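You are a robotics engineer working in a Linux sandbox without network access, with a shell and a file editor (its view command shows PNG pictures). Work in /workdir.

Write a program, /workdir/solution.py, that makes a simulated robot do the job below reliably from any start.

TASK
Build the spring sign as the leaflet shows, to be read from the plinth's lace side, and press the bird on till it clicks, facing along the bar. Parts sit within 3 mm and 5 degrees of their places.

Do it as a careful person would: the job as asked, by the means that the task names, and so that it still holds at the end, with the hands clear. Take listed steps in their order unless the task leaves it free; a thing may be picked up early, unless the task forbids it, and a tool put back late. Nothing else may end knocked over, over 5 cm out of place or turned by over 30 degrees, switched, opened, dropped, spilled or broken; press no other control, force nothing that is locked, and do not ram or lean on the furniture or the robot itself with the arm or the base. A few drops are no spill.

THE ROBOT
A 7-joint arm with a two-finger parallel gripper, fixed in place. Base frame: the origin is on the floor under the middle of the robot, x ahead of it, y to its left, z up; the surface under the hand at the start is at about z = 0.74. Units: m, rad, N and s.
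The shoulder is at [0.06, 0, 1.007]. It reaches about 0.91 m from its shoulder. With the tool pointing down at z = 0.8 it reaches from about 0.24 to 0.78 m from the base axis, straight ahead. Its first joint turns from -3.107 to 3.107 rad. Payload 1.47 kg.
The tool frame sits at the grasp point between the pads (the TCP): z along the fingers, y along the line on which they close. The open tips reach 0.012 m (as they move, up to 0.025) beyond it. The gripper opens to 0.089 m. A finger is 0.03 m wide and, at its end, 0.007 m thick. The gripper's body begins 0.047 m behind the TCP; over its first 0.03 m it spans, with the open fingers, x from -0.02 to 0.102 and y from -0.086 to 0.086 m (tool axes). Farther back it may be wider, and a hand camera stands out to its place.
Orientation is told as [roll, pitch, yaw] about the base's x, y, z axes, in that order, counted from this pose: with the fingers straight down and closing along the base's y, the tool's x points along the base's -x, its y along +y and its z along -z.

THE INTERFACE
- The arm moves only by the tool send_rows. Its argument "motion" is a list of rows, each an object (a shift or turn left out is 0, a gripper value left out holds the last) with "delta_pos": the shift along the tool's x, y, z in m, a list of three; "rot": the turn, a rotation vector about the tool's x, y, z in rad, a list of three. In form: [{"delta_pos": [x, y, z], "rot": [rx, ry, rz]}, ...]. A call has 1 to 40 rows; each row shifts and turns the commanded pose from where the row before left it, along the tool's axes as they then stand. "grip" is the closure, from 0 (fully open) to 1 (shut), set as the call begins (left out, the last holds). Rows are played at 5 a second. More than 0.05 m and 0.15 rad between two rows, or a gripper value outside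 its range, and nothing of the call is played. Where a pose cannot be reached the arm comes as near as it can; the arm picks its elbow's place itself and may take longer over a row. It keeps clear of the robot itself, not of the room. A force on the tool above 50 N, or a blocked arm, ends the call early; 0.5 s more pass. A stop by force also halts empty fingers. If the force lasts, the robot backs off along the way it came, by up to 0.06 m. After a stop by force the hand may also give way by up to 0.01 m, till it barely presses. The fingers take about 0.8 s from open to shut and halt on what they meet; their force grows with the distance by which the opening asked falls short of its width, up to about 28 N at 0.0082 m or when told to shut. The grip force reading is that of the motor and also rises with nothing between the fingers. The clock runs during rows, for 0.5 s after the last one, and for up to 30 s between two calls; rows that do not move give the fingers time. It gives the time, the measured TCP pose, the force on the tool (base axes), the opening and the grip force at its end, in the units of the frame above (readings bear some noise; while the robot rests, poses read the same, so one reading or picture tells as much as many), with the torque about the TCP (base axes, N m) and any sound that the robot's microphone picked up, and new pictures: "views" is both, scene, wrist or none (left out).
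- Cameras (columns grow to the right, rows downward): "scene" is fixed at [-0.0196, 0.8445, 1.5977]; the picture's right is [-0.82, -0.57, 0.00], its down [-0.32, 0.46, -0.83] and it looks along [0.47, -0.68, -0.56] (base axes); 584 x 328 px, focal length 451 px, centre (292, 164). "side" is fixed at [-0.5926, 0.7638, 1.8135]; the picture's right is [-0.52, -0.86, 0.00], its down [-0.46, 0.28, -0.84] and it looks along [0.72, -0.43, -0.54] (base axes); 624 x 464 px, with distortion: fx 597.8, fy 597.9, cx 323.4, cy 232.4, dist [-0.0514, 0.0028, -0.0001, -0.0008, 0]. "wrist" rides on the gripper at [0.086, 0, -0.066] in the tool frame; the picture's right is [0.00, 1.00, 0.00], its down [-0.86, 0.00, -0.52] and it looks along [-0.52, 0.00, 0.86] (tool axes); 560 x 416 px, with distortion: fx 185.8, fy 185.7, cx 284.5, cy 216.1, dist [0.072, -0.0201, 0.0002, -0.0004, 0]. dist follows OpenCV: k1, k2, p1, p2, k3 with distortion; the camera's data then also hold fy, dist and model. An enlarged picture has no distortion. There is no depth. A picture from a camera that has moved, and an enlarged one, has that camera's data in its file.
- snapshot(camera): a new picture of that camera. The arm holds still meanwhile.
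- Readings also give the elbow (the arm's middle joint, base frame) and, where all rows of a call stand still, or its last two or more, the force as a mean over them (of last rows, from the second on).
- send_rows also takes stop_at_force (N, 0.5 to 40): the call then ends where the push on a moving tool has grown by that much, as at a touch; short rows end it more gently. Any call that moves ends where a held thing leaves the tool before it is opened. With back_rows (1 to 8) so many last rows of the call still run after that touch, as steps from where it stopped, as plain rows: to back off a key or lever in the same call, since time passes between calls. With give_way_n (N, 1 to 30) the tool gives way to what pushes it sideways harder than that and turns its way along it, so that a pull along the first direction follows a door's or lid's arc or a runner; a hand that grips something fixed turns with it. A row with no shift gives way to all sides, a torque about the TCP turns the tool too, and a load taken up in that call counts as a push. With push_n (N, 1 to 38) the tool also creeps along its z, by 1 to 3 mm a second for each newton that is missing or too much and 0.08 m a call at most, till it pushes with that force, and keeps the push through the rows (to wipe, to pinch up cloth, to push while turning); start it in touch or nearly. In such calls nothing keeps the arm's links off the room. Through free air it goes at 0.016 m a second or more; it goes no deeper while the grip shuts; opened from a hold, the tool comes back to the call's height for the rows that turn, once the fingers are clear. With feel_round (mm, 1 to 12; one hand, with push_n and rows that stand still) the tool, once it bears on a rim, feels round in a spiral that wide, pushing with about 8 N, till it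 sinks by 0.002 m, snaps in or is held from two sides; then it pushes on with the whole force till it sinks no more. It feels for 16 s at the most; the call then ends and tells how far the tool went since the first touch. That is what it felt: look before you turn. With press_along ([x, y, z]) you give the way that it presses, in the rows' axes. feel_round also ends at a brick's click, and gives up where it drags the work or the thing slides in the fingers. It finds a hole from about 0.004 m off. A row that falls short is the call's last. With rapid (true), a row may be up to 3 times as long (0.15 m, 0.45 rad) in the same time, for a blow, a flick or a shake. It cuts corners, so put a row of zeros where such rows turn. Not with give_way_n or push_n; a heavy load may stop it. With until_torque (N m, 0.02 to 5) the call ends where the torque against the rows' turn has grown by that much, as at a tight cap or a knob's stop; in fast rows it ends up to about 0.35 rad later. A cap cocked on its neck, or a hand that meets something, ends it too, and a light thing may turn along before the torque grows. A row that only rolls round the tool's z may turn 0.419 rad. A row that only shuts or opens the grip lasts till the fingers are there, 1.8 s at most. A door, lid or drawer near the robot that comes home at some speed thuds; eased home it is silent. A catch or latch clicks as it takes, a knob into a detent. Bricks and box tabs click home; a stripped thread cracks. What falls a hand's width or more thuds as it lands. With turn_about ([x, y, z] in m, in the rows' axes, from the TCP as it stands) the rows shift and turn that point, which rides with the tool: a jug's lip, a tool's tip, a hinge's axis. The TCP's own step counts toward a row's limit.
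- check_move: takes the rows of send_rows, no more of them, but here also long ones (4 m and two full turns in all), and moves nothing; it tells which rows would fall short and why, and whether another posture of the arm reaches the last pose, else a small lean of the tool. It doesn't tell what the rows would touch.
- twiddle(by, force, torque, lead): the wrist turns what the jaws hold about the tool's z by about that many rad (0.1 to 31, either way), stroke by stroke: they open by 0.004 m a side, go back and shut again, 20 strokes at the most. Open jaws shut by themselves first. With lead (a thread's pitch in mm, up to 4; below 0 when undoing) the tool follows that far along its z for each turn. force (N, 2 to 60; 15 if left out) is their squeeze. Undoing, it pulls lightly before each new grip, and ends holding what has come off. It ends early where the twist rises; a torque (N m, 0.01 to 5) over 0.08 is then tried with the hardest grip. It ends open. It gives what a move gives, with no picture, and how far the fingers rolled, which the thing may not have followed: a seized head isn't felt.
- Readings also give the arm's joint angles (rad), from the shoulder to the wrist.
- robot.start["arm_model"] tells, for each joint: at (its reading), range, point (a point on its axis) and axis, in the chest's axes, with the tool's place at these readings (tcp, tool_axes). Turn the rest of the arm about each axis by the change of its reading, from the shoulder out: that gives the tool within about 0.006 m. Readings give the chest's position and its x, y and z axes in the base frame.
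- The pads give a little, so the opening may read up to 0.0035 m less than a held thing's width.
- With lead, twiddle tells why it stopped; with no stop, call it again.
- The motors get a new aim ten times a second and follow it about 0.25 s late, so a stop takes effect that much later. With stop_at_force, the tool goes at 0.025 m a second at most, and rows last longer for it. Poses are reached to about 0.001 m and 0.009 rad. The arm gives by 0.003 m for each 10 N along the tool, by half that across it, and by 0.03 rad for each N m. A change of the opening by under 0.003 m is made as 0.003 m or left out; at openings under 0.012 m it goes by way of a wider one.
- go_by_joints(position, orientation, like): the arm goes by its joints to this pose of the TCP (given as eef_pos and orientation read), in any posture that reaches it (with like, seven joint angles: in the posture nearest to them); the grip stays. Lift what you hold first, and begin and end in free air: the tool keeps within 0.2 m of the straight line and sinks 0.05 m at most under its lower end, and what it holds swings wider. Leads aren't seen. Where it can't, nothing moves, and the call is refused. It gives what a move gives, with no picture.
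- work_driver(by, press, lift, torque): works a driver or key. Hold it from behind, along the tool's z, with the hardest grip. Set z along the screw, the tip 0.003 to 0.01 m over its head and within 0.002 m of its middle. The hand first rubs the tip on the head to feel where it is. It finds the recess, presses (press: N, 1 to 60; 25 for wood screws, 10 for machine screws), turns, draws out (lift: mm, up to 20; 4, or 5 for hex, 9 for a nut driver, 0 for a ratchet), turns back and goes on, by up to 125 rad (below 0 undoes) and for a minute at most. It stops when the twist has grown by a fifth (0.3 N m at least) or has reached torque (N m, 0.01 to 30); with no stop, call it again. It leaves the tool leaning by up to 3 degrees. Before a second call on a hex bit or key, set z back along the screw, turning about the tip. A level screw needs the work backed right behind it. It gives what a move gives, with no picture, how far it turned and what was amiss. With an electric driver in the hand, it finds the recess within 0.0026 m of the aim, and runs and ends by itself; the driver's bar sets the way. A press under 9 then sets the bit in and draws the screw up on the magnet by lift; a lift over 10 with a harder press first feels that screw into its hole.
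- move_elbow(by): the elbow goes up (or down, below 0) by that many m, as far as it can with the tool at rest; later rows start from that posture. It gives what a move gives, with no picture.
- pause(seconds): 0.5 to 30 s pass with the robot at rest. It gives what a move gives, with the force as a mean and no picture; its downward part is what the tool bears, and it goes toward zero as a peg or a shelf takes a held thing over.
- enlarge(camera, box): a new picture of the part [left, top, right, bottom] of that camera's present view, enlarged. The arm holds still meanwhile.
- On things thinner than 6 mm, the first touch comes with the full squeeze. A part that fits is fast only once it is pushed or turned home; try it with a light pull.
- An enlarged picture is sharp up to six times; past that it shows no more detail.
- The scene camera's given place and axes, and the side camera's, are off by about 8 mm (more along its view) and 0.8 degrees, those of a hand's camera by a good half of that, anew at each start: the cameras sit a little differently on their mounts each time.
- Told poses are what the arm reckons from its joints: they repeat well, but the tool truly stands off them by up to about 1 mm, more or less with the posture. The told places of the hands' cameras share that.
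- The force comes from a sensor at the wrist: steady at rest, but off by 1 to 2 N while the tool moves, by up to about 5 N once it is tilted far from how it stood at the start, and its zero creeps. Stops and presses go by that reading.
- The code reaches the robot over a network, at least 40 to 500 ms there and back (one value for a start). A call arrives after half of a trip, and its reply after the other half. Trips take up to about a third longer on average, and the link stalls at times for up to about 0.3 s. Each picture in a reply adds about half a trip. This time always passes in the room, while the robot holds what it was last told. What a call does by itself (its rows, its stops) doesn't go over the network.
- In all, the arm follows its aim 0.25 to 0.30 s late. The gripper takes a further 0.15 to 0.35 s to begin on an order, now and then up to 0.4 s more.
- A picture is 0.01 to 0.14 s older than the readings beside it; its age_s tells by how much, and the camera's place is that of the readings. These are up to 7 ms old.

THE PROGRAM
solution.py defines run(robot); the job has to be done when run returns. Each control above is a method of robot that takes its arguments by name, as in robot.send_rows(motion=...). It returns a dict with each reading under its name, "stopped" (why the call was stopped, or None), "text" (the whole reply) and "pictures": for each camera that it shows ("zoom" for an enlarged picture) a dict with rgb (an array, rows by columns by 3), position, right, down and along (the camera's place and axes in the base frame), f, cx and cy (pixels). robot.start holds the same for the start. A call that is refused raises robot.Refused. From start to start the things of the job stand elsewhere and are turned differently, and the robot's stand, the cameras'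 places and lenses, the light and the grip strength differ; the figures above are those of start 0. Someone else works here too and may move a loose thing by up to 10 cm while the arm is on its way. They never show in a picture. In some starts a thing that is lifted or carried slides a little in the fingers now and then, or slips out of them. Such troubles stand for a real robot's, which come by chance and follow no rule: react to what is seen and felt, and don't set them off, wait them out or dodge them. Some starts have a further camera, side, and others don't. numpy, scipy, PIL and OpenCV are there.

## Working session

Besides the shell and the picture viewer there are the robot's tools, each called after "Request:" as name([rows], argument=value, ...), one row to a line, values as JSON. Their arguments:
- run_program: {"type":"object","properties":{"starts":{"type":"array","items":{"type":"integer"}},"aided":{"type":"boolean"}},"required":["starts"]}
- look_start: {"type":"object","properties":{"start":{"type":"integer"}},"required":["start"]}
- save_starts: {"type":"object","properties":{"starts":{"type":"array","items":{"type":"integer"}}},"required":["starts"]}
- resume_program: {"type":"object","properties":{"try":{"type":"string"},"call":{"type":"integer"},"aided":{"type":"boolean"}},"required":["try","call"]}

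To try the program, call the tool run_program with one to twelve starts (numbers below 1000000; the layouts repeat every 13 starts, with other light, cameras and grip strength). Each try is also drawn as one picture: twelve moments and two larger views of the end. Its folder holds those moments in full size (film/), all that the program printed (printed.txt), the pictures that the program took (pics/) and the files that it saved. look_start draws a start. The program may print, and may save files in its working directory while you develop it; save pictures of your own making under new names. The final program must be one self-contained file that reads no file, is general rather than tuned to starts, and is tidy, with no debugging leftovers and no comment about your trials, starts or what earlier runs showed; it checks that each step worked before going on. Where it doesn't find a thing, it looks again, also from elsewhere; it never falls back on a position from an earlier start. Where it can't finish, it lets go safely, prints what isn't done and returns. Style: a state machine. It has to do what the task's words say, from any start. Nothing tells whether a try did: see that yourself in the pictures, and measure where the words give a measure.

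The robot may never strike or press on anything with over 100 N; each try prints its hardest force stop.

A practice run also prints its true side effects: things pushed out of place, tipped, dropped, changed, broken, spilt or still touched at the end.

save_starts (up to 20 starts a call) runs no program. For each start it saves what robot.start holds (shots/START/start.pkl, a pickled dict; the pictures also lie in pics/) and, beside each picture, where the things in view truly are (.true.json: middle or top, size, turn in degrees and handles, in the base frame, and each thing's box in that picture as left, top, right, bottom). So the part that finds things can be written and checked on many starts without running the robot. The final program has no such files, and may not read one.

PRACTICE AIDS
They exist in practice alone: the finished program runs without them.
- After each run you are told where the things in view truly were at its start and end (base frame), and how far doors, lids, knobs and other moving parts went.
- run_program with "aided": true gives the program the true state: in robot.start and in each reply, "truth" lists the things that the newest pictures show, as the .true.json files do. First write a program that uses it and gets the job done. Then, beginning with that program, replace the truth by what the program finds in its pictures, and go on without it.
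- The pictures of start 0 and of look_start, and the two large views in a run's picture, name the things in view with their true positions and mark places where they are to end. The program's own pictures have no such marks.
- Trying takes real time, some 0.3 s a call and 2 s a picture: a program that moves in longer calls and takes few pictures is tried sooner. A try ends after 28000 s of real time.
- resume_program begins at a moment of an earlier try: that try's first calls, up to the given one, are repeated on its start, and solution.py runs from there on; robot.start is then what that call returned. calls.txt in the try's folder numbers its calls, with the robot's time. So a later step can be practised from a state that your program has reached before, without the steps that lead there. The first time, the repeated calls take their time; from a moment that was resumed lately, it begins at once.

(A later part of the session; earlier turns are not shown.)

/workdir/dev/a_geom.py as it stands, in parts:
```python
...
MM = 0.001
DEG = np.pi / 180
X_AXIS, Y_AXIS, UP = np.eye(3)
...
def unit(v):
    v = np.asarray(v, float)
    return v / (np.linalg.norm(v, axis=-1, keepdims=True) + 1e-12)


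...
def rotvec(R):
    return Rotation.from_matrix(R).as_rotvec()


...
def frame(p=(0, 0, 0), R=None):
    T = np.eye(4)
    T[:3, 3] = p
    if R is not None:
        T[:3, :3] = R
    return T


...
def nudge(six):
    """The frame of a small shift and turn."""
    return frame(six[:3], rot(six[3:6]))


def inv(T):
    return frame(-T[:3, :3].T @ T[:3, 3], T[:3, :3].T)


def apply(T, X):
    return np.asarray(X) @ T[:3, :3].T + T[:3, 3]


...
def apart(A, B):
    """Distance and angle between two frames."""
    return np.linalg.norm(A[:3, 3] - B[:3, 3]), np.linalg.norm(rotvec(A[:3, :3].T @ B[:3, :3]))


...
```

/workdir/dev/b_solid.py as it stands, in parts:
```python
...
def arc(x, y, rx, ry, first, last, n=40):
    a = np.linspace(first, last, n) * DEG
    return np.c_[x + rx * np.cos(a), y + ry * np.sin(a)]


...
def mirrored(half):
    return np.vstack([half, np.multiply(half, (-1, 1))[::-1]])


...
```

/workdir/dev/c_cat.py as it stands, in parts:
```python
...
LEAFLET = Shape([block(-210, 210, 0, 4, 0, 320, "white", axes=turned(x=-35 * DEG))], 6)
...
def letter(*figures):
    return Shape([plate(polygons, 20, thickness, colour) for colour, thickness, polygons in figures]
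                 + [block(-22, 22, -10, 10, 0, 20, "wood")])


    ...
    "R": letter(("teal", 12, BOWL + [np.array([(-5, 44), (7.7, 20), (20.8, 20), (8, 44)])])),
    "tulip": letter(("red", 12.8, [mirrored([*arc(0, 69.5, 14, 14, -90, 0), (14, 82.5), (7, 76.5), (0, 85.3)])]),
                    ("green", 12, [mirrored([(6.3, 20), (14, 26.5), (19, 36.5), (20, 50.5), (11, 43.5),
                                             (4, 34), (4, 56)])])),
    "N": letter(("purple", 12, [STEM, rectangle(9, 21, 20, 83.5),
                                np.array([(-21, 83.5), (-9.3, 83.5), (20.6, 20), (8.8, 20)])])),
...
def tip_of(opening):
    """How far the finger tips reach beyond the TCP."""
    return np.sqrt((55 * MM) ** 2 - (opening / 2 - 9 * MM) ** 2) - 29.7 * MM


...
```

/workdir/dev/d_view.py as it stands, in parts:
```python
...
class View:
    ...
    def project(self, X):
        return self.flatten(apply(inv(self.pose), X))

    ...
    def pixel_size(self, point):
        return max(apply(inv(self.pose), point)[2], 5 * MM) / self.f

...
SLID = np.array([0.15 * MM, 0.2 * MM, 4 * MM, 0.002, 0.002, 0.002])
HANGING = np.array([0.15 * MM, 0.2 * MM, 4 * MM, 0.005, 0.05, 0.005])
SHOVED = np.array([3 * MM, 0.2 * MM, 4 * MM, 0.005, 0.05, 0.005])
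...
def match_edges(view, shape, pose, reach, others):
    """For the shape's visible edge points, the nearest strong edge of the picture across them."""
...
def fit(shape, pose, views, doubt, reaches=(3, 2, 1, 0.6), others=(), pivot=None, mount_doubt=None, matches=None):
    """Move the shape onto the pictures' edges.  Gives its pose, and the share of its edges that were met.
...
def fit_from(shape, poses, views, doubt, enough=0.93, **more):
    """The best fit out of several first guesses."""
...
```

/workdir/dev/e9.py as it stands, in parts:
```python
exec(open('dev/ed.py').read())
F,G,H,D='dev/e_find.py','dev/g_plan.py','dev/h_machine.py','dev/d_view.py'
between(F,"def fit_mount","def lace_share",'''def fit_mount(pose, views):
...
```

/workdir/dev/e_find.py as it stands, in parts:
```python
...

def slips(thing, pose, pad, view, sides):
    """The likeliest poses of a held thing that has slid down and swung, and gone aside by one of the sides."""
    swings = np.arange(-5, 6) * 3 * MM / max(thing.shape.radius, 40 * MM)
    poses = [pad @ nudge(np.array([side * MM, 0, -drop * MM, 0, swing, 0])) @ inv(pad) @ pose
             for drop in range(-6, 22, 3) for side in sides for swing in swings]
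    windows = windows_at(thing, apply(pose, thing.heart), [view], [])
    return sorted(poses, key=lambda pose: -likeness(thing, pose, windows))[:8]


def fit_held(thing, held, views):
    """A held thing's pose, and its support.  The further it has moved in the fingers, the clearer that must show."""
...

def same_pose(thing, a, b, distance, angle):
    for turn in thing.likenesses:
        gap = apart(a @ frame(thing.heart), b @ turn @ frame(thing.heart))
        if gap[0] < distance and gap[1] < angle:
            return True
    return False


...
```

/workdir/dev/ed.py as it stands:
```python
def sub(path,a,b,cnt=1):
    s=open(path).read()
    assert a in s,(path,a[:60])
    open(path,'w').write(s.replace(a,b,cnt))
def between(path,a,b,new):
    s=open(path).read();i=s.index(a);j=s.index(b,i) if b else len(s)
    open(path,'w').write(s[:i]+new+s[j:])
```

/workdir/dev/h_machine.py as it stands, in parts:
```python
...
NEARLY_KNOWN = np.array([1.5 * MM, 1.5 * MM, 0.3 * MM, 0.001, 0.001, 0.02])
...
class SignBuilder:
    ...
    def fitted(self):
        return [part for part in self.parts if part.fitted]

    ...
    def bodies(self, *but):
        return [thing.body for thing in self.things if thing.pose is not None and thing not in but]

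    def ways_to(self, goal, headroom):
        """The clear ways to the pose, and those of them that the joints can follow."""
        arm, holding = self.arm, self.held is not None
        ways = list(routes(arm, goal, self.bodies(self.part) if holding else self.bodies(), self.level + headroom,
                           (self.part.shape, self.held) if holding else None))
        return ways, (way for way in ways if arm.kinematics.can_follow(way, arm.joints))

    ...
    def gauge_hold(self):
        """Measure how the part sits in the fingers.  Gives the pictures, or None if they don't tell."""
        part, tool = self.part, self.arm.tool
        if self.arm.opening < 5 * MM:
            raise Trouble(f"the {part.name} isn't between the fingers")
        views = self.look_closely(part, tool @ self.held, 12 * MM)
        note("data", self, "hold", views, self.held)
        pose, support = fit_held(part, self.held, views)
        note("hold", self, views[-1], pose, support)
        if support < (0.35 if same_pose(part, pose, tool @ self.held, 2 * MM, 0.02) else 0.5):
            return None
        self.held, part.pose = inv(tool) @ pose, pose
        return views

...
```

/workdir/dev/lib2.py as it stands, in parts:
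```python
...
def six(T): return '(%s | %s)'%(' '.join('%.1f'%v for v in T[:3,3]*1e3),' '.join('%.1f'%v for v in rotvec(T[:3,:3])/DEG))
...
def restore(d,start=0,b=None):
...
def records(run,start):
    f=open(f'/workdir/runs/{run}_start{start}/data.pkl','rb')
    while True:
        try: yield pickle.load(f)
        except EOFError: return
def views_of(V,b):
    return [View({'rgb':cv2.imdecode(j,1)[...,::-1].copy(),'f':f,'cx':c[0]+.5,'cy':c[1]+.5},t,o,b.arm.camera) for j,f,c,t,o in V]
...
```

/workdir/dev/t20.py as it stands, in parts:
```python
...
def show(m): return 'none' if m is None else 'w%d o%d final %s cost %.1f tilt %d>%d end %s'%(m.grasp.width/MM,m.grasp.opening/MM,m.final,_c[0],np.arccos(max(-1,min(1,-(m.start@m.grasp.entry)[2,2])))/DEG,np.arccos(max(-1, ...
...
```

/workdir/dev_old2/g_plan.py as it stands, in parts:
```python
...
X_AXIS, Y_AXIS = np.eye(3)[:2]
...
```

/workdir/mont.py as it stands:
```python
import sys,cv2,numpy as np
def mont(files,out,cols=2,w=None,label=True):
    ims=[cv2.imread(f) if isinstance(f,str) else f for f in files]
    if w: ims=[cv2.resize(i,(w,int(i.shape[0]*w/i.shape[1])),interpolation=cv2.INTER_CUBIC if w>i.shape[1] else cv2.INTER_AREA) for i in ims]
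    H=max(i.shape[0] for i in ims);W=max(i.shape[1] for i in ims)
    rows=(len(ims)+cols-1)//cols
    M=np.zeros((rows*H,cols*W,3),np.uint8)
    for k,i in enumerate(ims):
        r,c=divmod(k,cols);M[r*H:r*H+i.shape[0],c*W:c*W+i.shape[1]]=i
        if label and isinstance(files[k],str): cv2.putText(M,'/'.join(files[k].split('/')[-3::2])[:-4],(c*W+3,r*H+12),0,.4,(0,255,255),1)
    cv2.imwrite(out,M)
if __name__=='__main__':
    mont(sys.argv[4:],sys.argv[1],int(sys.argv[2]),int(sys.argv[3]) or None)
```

View /workdir/v/a.jpg

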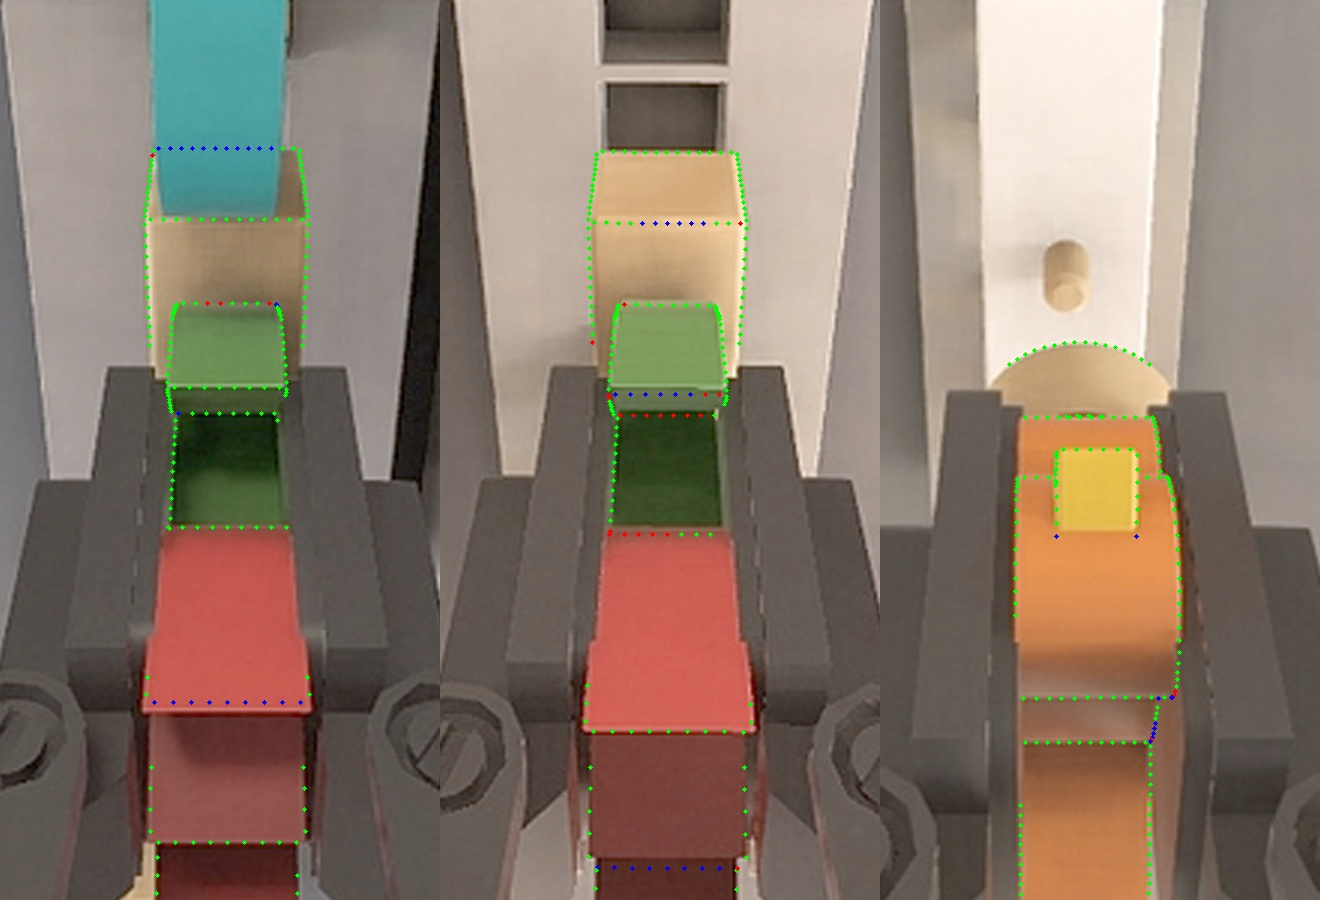

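```bash
cd /workdir && cat > dev/t24.py <<'E'
exec(open('dev/lib2.py').read())
import copy
D=[]
for run,sts in (('019',(27,28,29,30,31,32,33,34,36,37,38)),('018',(0,5))):
  for st in sts:
    for kind,call,V,prior,d in records(run,st):
        if kind in('hold','hover') and d['part']==7:
            b=restore(d,st);cam=copy.copy(b.arm.camera);views=views_of(V,b)
            for v in views: v.camera=cam
            others=[(s,p.copy()) for s,p in b.bodies(b.part)]
            assert b.part.name=='tulip'
            if kind=='hold': pose,s=fit_held(b.part,prior,views);doubt=np.array([.5*MM,.5*MM,2*MM,.01,.01,.01])
            else: pose,s=fit(b.part.shape,prior,views,NEARLY_KNOWN,others=others);doubt=NEARLY_KNOWN
            mid=apply(pose,b.part.shape.middle)
            D.append([views,pose,doubt,[(s,p) for s,p in others if np.linalg.norm(p[:3,3]-mid)<.14 and s is not LEAFLET],kind])
print(len(D))
x=np.array([69.5,14,14,82.5,7,76.5,85.3,6.3,14,26.5,19,36.5,20,50.5,11,43.5,4,34,12.8,12.,14])
def make(x): return letter(("red",x[18],[mirrored([*arc(0,x[0],x[1],x[20],-90,0),(x[2],x[3]),(x[4],x[5]),(0,x[6])])]),("green",x[19],[mirrored([(x[7],20),(x[8],x[9]),(x[10],x[11]),(x[12],x[13]),(x[14],x[15]),(x[16],x[17]),(x[16],58)])]))
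def cost(x,upd=False):
    S=make(x);c=0;sup={'hold':[],'hover':[]}
    for e in D:
        views,pose,doubt,others,kind=e
        q,s=fit(S,pose,views,doubt,(1.2,.8) if upd else (.8,),others);sup[kind].append(s)
        if upd: e[1]=q
        v=views[0];X,U,ac,out,g=match_edges(v,S,q,1*MM,others)
        m=((v.project(apply(q,X))-U)*ac).sum(1)*v.pixel_size(apply(q,S.middle))/MM
        w=np.where(np.abs(ac[:,1])>.7,3,1)
        c+=(w*np.where(g>.2,m*m/(m*m+.3**2),.9)).sum()/w.sum()
    return c/len(D),np.mean(sup['hold']),np.mean(sup['hover'])
best=cost(x,True);print(best,flush=True);t=time.time()
for step in (.8,.4,.3):
    best=cost(x,True);best=cost(x)
    for i in range(len(x)):
        for sg in (1,-1):
            moved=False
            while time.time()-t<520:
                y=x.copy();y[i]+=sg*step;c=cost(y)
                if c[0]<best[0]-3e-4: x,best,moved=y,c,True
                else: break
            if moved: break
    print(step,best,x.round(1).tolist(),flush=True)
E
OMP_NUM_THREADS=1 python3 dev/t24.py
```

```text
39
(np.float64(0.3339669734576445), np.float64(0.8136411506568889), np.float64(0.9597871932329268))
0.8 (np.float64(0.2672173570924936), np.float64(0.84802270024941), np.float64(0.9639080199450317)) [69.5, 14.0, 14.8, 82.5, 7.0, 76.5, 85.3, 6.3, 13.2, 26.5, 19.0, 36.5, 20.0, 50.5, 11.0, 43.5, 4.0, 34.0, 12.8, 12.0, 14.0]
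0.4 (np.float64(0.24943452407707042), np.float64(0.8644205275549285), np.float64(0.9663152345935793)) [69.5, 14.0, 14.8, 82.9, 7.0, 76.5, 85.7, 6.3, 13.2, 26.5, 19.0, 36.5, 19.6, 50.1, 11.0, 43.5, 4.0, 34.4, 13.2, 11.6, 14.0]
0.3 (np.float64(0.23616922151243422), np.float64(0.8637030165440288), np.float64(0.9573522778446382)) [69.5, 14.0, 15.1, 82.9, 7.0, 76.5, 85.7, 6.3, 13.2, 26.5, 19.0, 36.2, 19.6, 50.1, 11.0, 43.5, 4.0, 34.1, 12.9, 11.9, 14.0]
```

```bash
cd /workdir && ls runs/019_start33/pics | tail -3; python3 mont.py v/a.jpg 2 700 $(ls runs/019_start33/pics/*_zoom.png | tail -4 | sed -n '1,2p')
```

```text
753_zoom.png
756_zoom.json
756_zoom.png
```

View /workdir/v/a.jpg

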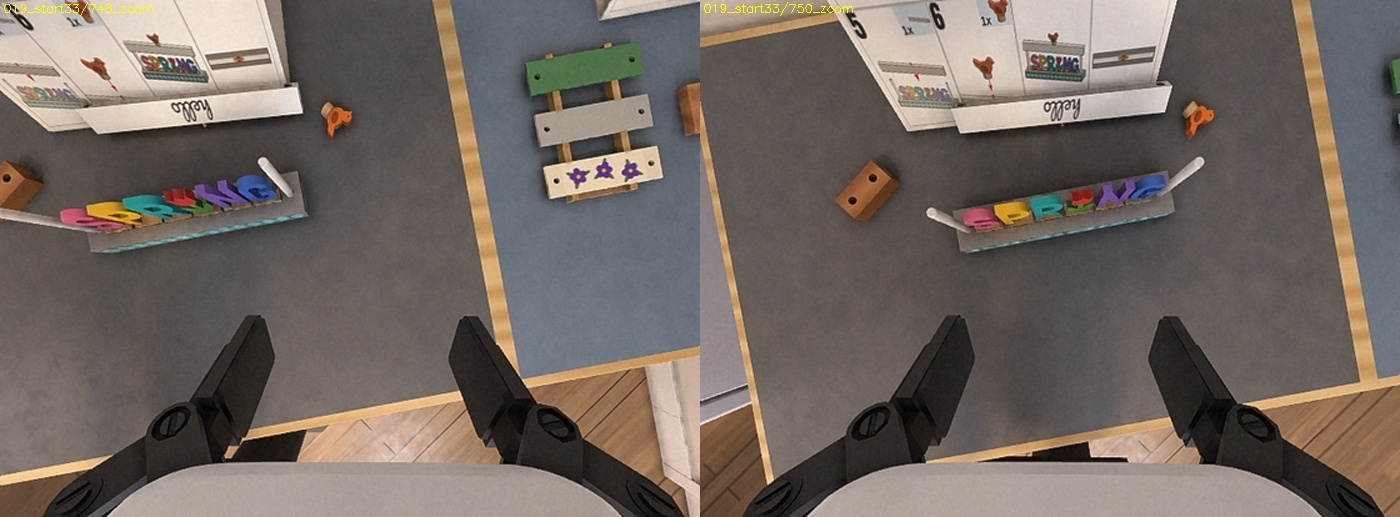

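```bash
cd /workdir && cat > dev/e10.py <<'E'
exec(open('dev/ed.py').read())
F,G,H,D='dev/e_find.py','dev/g_plan.py','dev/h_machine.py','dev/d_view.py'
between('dev/c_cat.py','    "tulip": letter(','    "N": letter','''    "tulip": letter(("red", 12.9, [mirrored([*arc(0, 69.5, 14, 14, -90, 0), (15, 83), (7, 76.5), (0, 85.7)])]),
                    ("green", 12, [mirrored([(6.3, 20), (13.2, 26.5), (19, 36.2), (19.6, 50.1), (11, 43.5),
                                             (4, 34), (4, 58)])])),
''')
between(F,"def slips(","def same_pose",'''def fit_held(thing, held, views, others):
    """A held thing's pose, and its support.  The further it has moved in the fingers, the clearer that must show."""
    tool, pose = views[0].tool, views[0].tool @ held
    up = unit(tool[2, :3] * (1, 0, 1))
    pad = tool @ frame((tip_of(views[0].opening) - 15 * MM) * UP, np.c_[np.cross(Y_AXIS, up), Y_AXIS, up])
    swings = sorted(np.arange(-6, 7) * 3 * MM / max(thing.shape.radius, 40 * MM), key=abs)

    def better(best, margin, doubt, drops=(0,), swings=(0,), sides=(0,)):
        guesses = [pad @ nudge(np.array([side * MM, 0, -drop * MM, 0, swing, 0])) @ inv(pad) @ pose
                   for side, swing, drop in product(sides, swings, drops)]
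        trial = fit_from(thing.shape, guesses, views, doubt, reaches=(1.5, 1.2, 0.8, 0.6), pivot=pad, others=others)
        return trial if trial[1] > best[1] + margin else best

    best = better(better((pose, 0.0), 0, SLID), 0, HANGING)
    if best[1] < 0.92:
        best = better(best, 0.04, HANGING, (2, -2, *range(4, 19, 2)))
    if best[1] < 0.82:
        best = better(best, 0.08, HANGING, range(-3, 25, 3), swings)
    if best[1] < 0.78:
        best = better(best, 0.12, SHOVED, range(-3, 25, 3), swings, (4, -4))
    return best


''')
sub(H,"fit_held(part, self.held, views)","fit_held(part, self.held, views, self.bodies_near(part))")
sub(H,"""    def ways_to(""","""    def bodies_near(self, part):
        return [thing.body for thing in self.fitted() if apart(thing.pose, part.pose)[0] < 0.15]

    def ways_to(""")
E
python3 dev/e10.py; cat > dev/t25.py <<'E'
exec(open('dev/lib2.py').read())
run=sys.argv[1];T=[];SS={}
for st in map(int,sys.argv[2:]):
    old={int(l.split()[1][1:]):l.split(': ')[1].strip() for l in open(f'runs/{run}_start{st}/notes.txt') if ' hold ' in l and 'trouble' not in l}
    for kind,call,V,prior,d in records(run,st):
        if kind!='hold': continue
        b=restore(d,st);views=views_of(V,b);p=b.part;t=time.time();p.pose=views[0].tool@prior
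        q,s=fit_held(p,prior,views,b.bodies_near(p));t=time.time()-t;T.append(t)
        dd=inv(views[0].tool@prior)@q;o=np.array([float(v) for v in old[call].split('(')[1].split(')')[0].replace('|','').split()])
        n=np.r_[dd[:3,3]*1e3,rotvec(dd[:3,:3])/DEG];SS.setdefault(p.name,[]).append(s)
        if np.abs(n-o).max()>1.0 or s<.7: print(st,call,p.name,'old',old[call],'new %.2f'%s,six(dd),'%.1fs'%t,flush=True)
print(np.mean(T),np.max(T),{k:np.percentile(v,[0,20,50]).round(2).tolist() for k,v in SS.items()})
E
export OMP_NUM_THREADS=1; python3 dev/t25.py 019 27 28 29 30 31 > v/o1.txt & python3 dev/t25.py 019 32 33 34 36 37 38 > v/o2.txt; wait; cat v/o1.txt v/o2.txt | sed 's/-0\.0/0/g'
```

```text
27 203 tulip old sup 0.66 w 12.7 d (0 0.1 0.3 | 0.2 -0.1 -0.1) #39 new 0.82 (-0.3 0.1 -0.7 | 0.1 0.1 0.0) 0.1s
28 174 tulip old sup 0.72 w 12.5 d (0.0 -0.1 1.0 | 0.1 -0.1 0.0) #33 new 0.81 (-0.4 -0.1 -0.1 | 0.1 0.2 0.0) 1.6s
29 123 tulip old sup 0.70 w 12.3 d (0.3 0.0 0.8 | -0.1 0.6 0.0) #26 new 0.81 (-0.1 -0.1 -0.3 | -0.1 0 0.0) 1.8s
29 265 right post old sup 0.44 w 11.7 d (0 0.3 0.5 | 0.1 0.0 0.0) #57 new 0.85 (0.5 0.3 -2.4 | 0.1 -0.2 0) 0.2s
30 169 tulip old sup 0.67 w 12.5 d (0.2 -0.1 0.3 | -0.1 -0.1 0.1) #36 new 0.82 (-0.2 -0.1 -0.9 | -0.1 0.2 0.0) 0.1s
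31 228 left post old sup 0.65 w 12.0 d (0.3 -0.4 -0.3 | -0.2 -0.1 0.0) #51 new 0.65 (0.3 -0.4 -0.3 | -0.2 -0.1 0.0) 8.0s
31 367 bird old sup 0.81 w 12.0 d (-1.7 -0.5 -1.2 | -0.2 2.8 -0.2) #78 new 0.91 (-0.8 -0.6 -0.3 | -0.2 -0.1 0.1) 1.6s
0.5145502158573696 8.790646076202393 {'S': [0.94, 0.96, 0.97], 'P': [0.8, 0.94, 0.98], 'R': [0.92, 0.94, 0.95], 'tulip': [0.79, 0.8, 0.81], 'N': [0.89, 0.96, 0.97], 'G': [0.92, 0.95, 0.97], 'left post': [0.65, 0.89, 0.95], 'right post': [0.85, 0.89, 0.92], 'bar': [0.77, 0.82, 0.86], 'bird': [0.91, 0.93, 0.98]}
32 143 tulip old sup 0.67 w 12.3 d (0.1 -0.2 0.4 | -0.1 -0.1 0.0) #30 new 0.81 (-0.4 -0.1 -0.7 | 0 0.1 0) 1.6s
32 145 tulip old sup 0.67 w 12.3 d (0.1 -0.2 0 | -0.2 -0.1 0) #31 new 0.80 (-0.3 -0.2 -1.1 | -0.1 0.1 0) 1.7s
33 64 S old sup 0.78 w 11.9 d (-9.1 0.1 -15.5 | 0 10.1 0.3) #10 new 0.94 (9.9 0.4 -14.0 | 0.3 -14.6 0.1) 2.0s
33 241 tulip old sup 0.85 w 12.5 d (-0.1 0.2 0.5 | -0.2 0.1 -0.1) #40 new 0.79 (-0.4 0.2 -0.6 | -0.1 0.1 -0.1) 1.6s
36 437 bird old sup 0.77 w 12.0 d (-2.6 -0.2 -2.1 | 0 4.4 -0.1) #76 new 0.91 (-0.8 -0.2 -0.6 | 0.2 0 0.2) 1.6s
0.5776597731991818 9.619484186172485 {'S': [0.75, 0.94, 0.98], 'P': [0.87, 0.96, 0.99], 'R': [0.89, 0.9, 0.96], 'tulip': [0.76, 0.8, 0.81], 'N': [0.93, 0.96, 0.97], 'G': [0.94, 0.97, 0.98], 'left post': [0.81, 0.9, 0.93], 'right post': [0.8, 0.9, 0.93], 'bar': [0.76, 0.78, 0.83], 'bird': [0.91, 0.96, 0.98]}
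```

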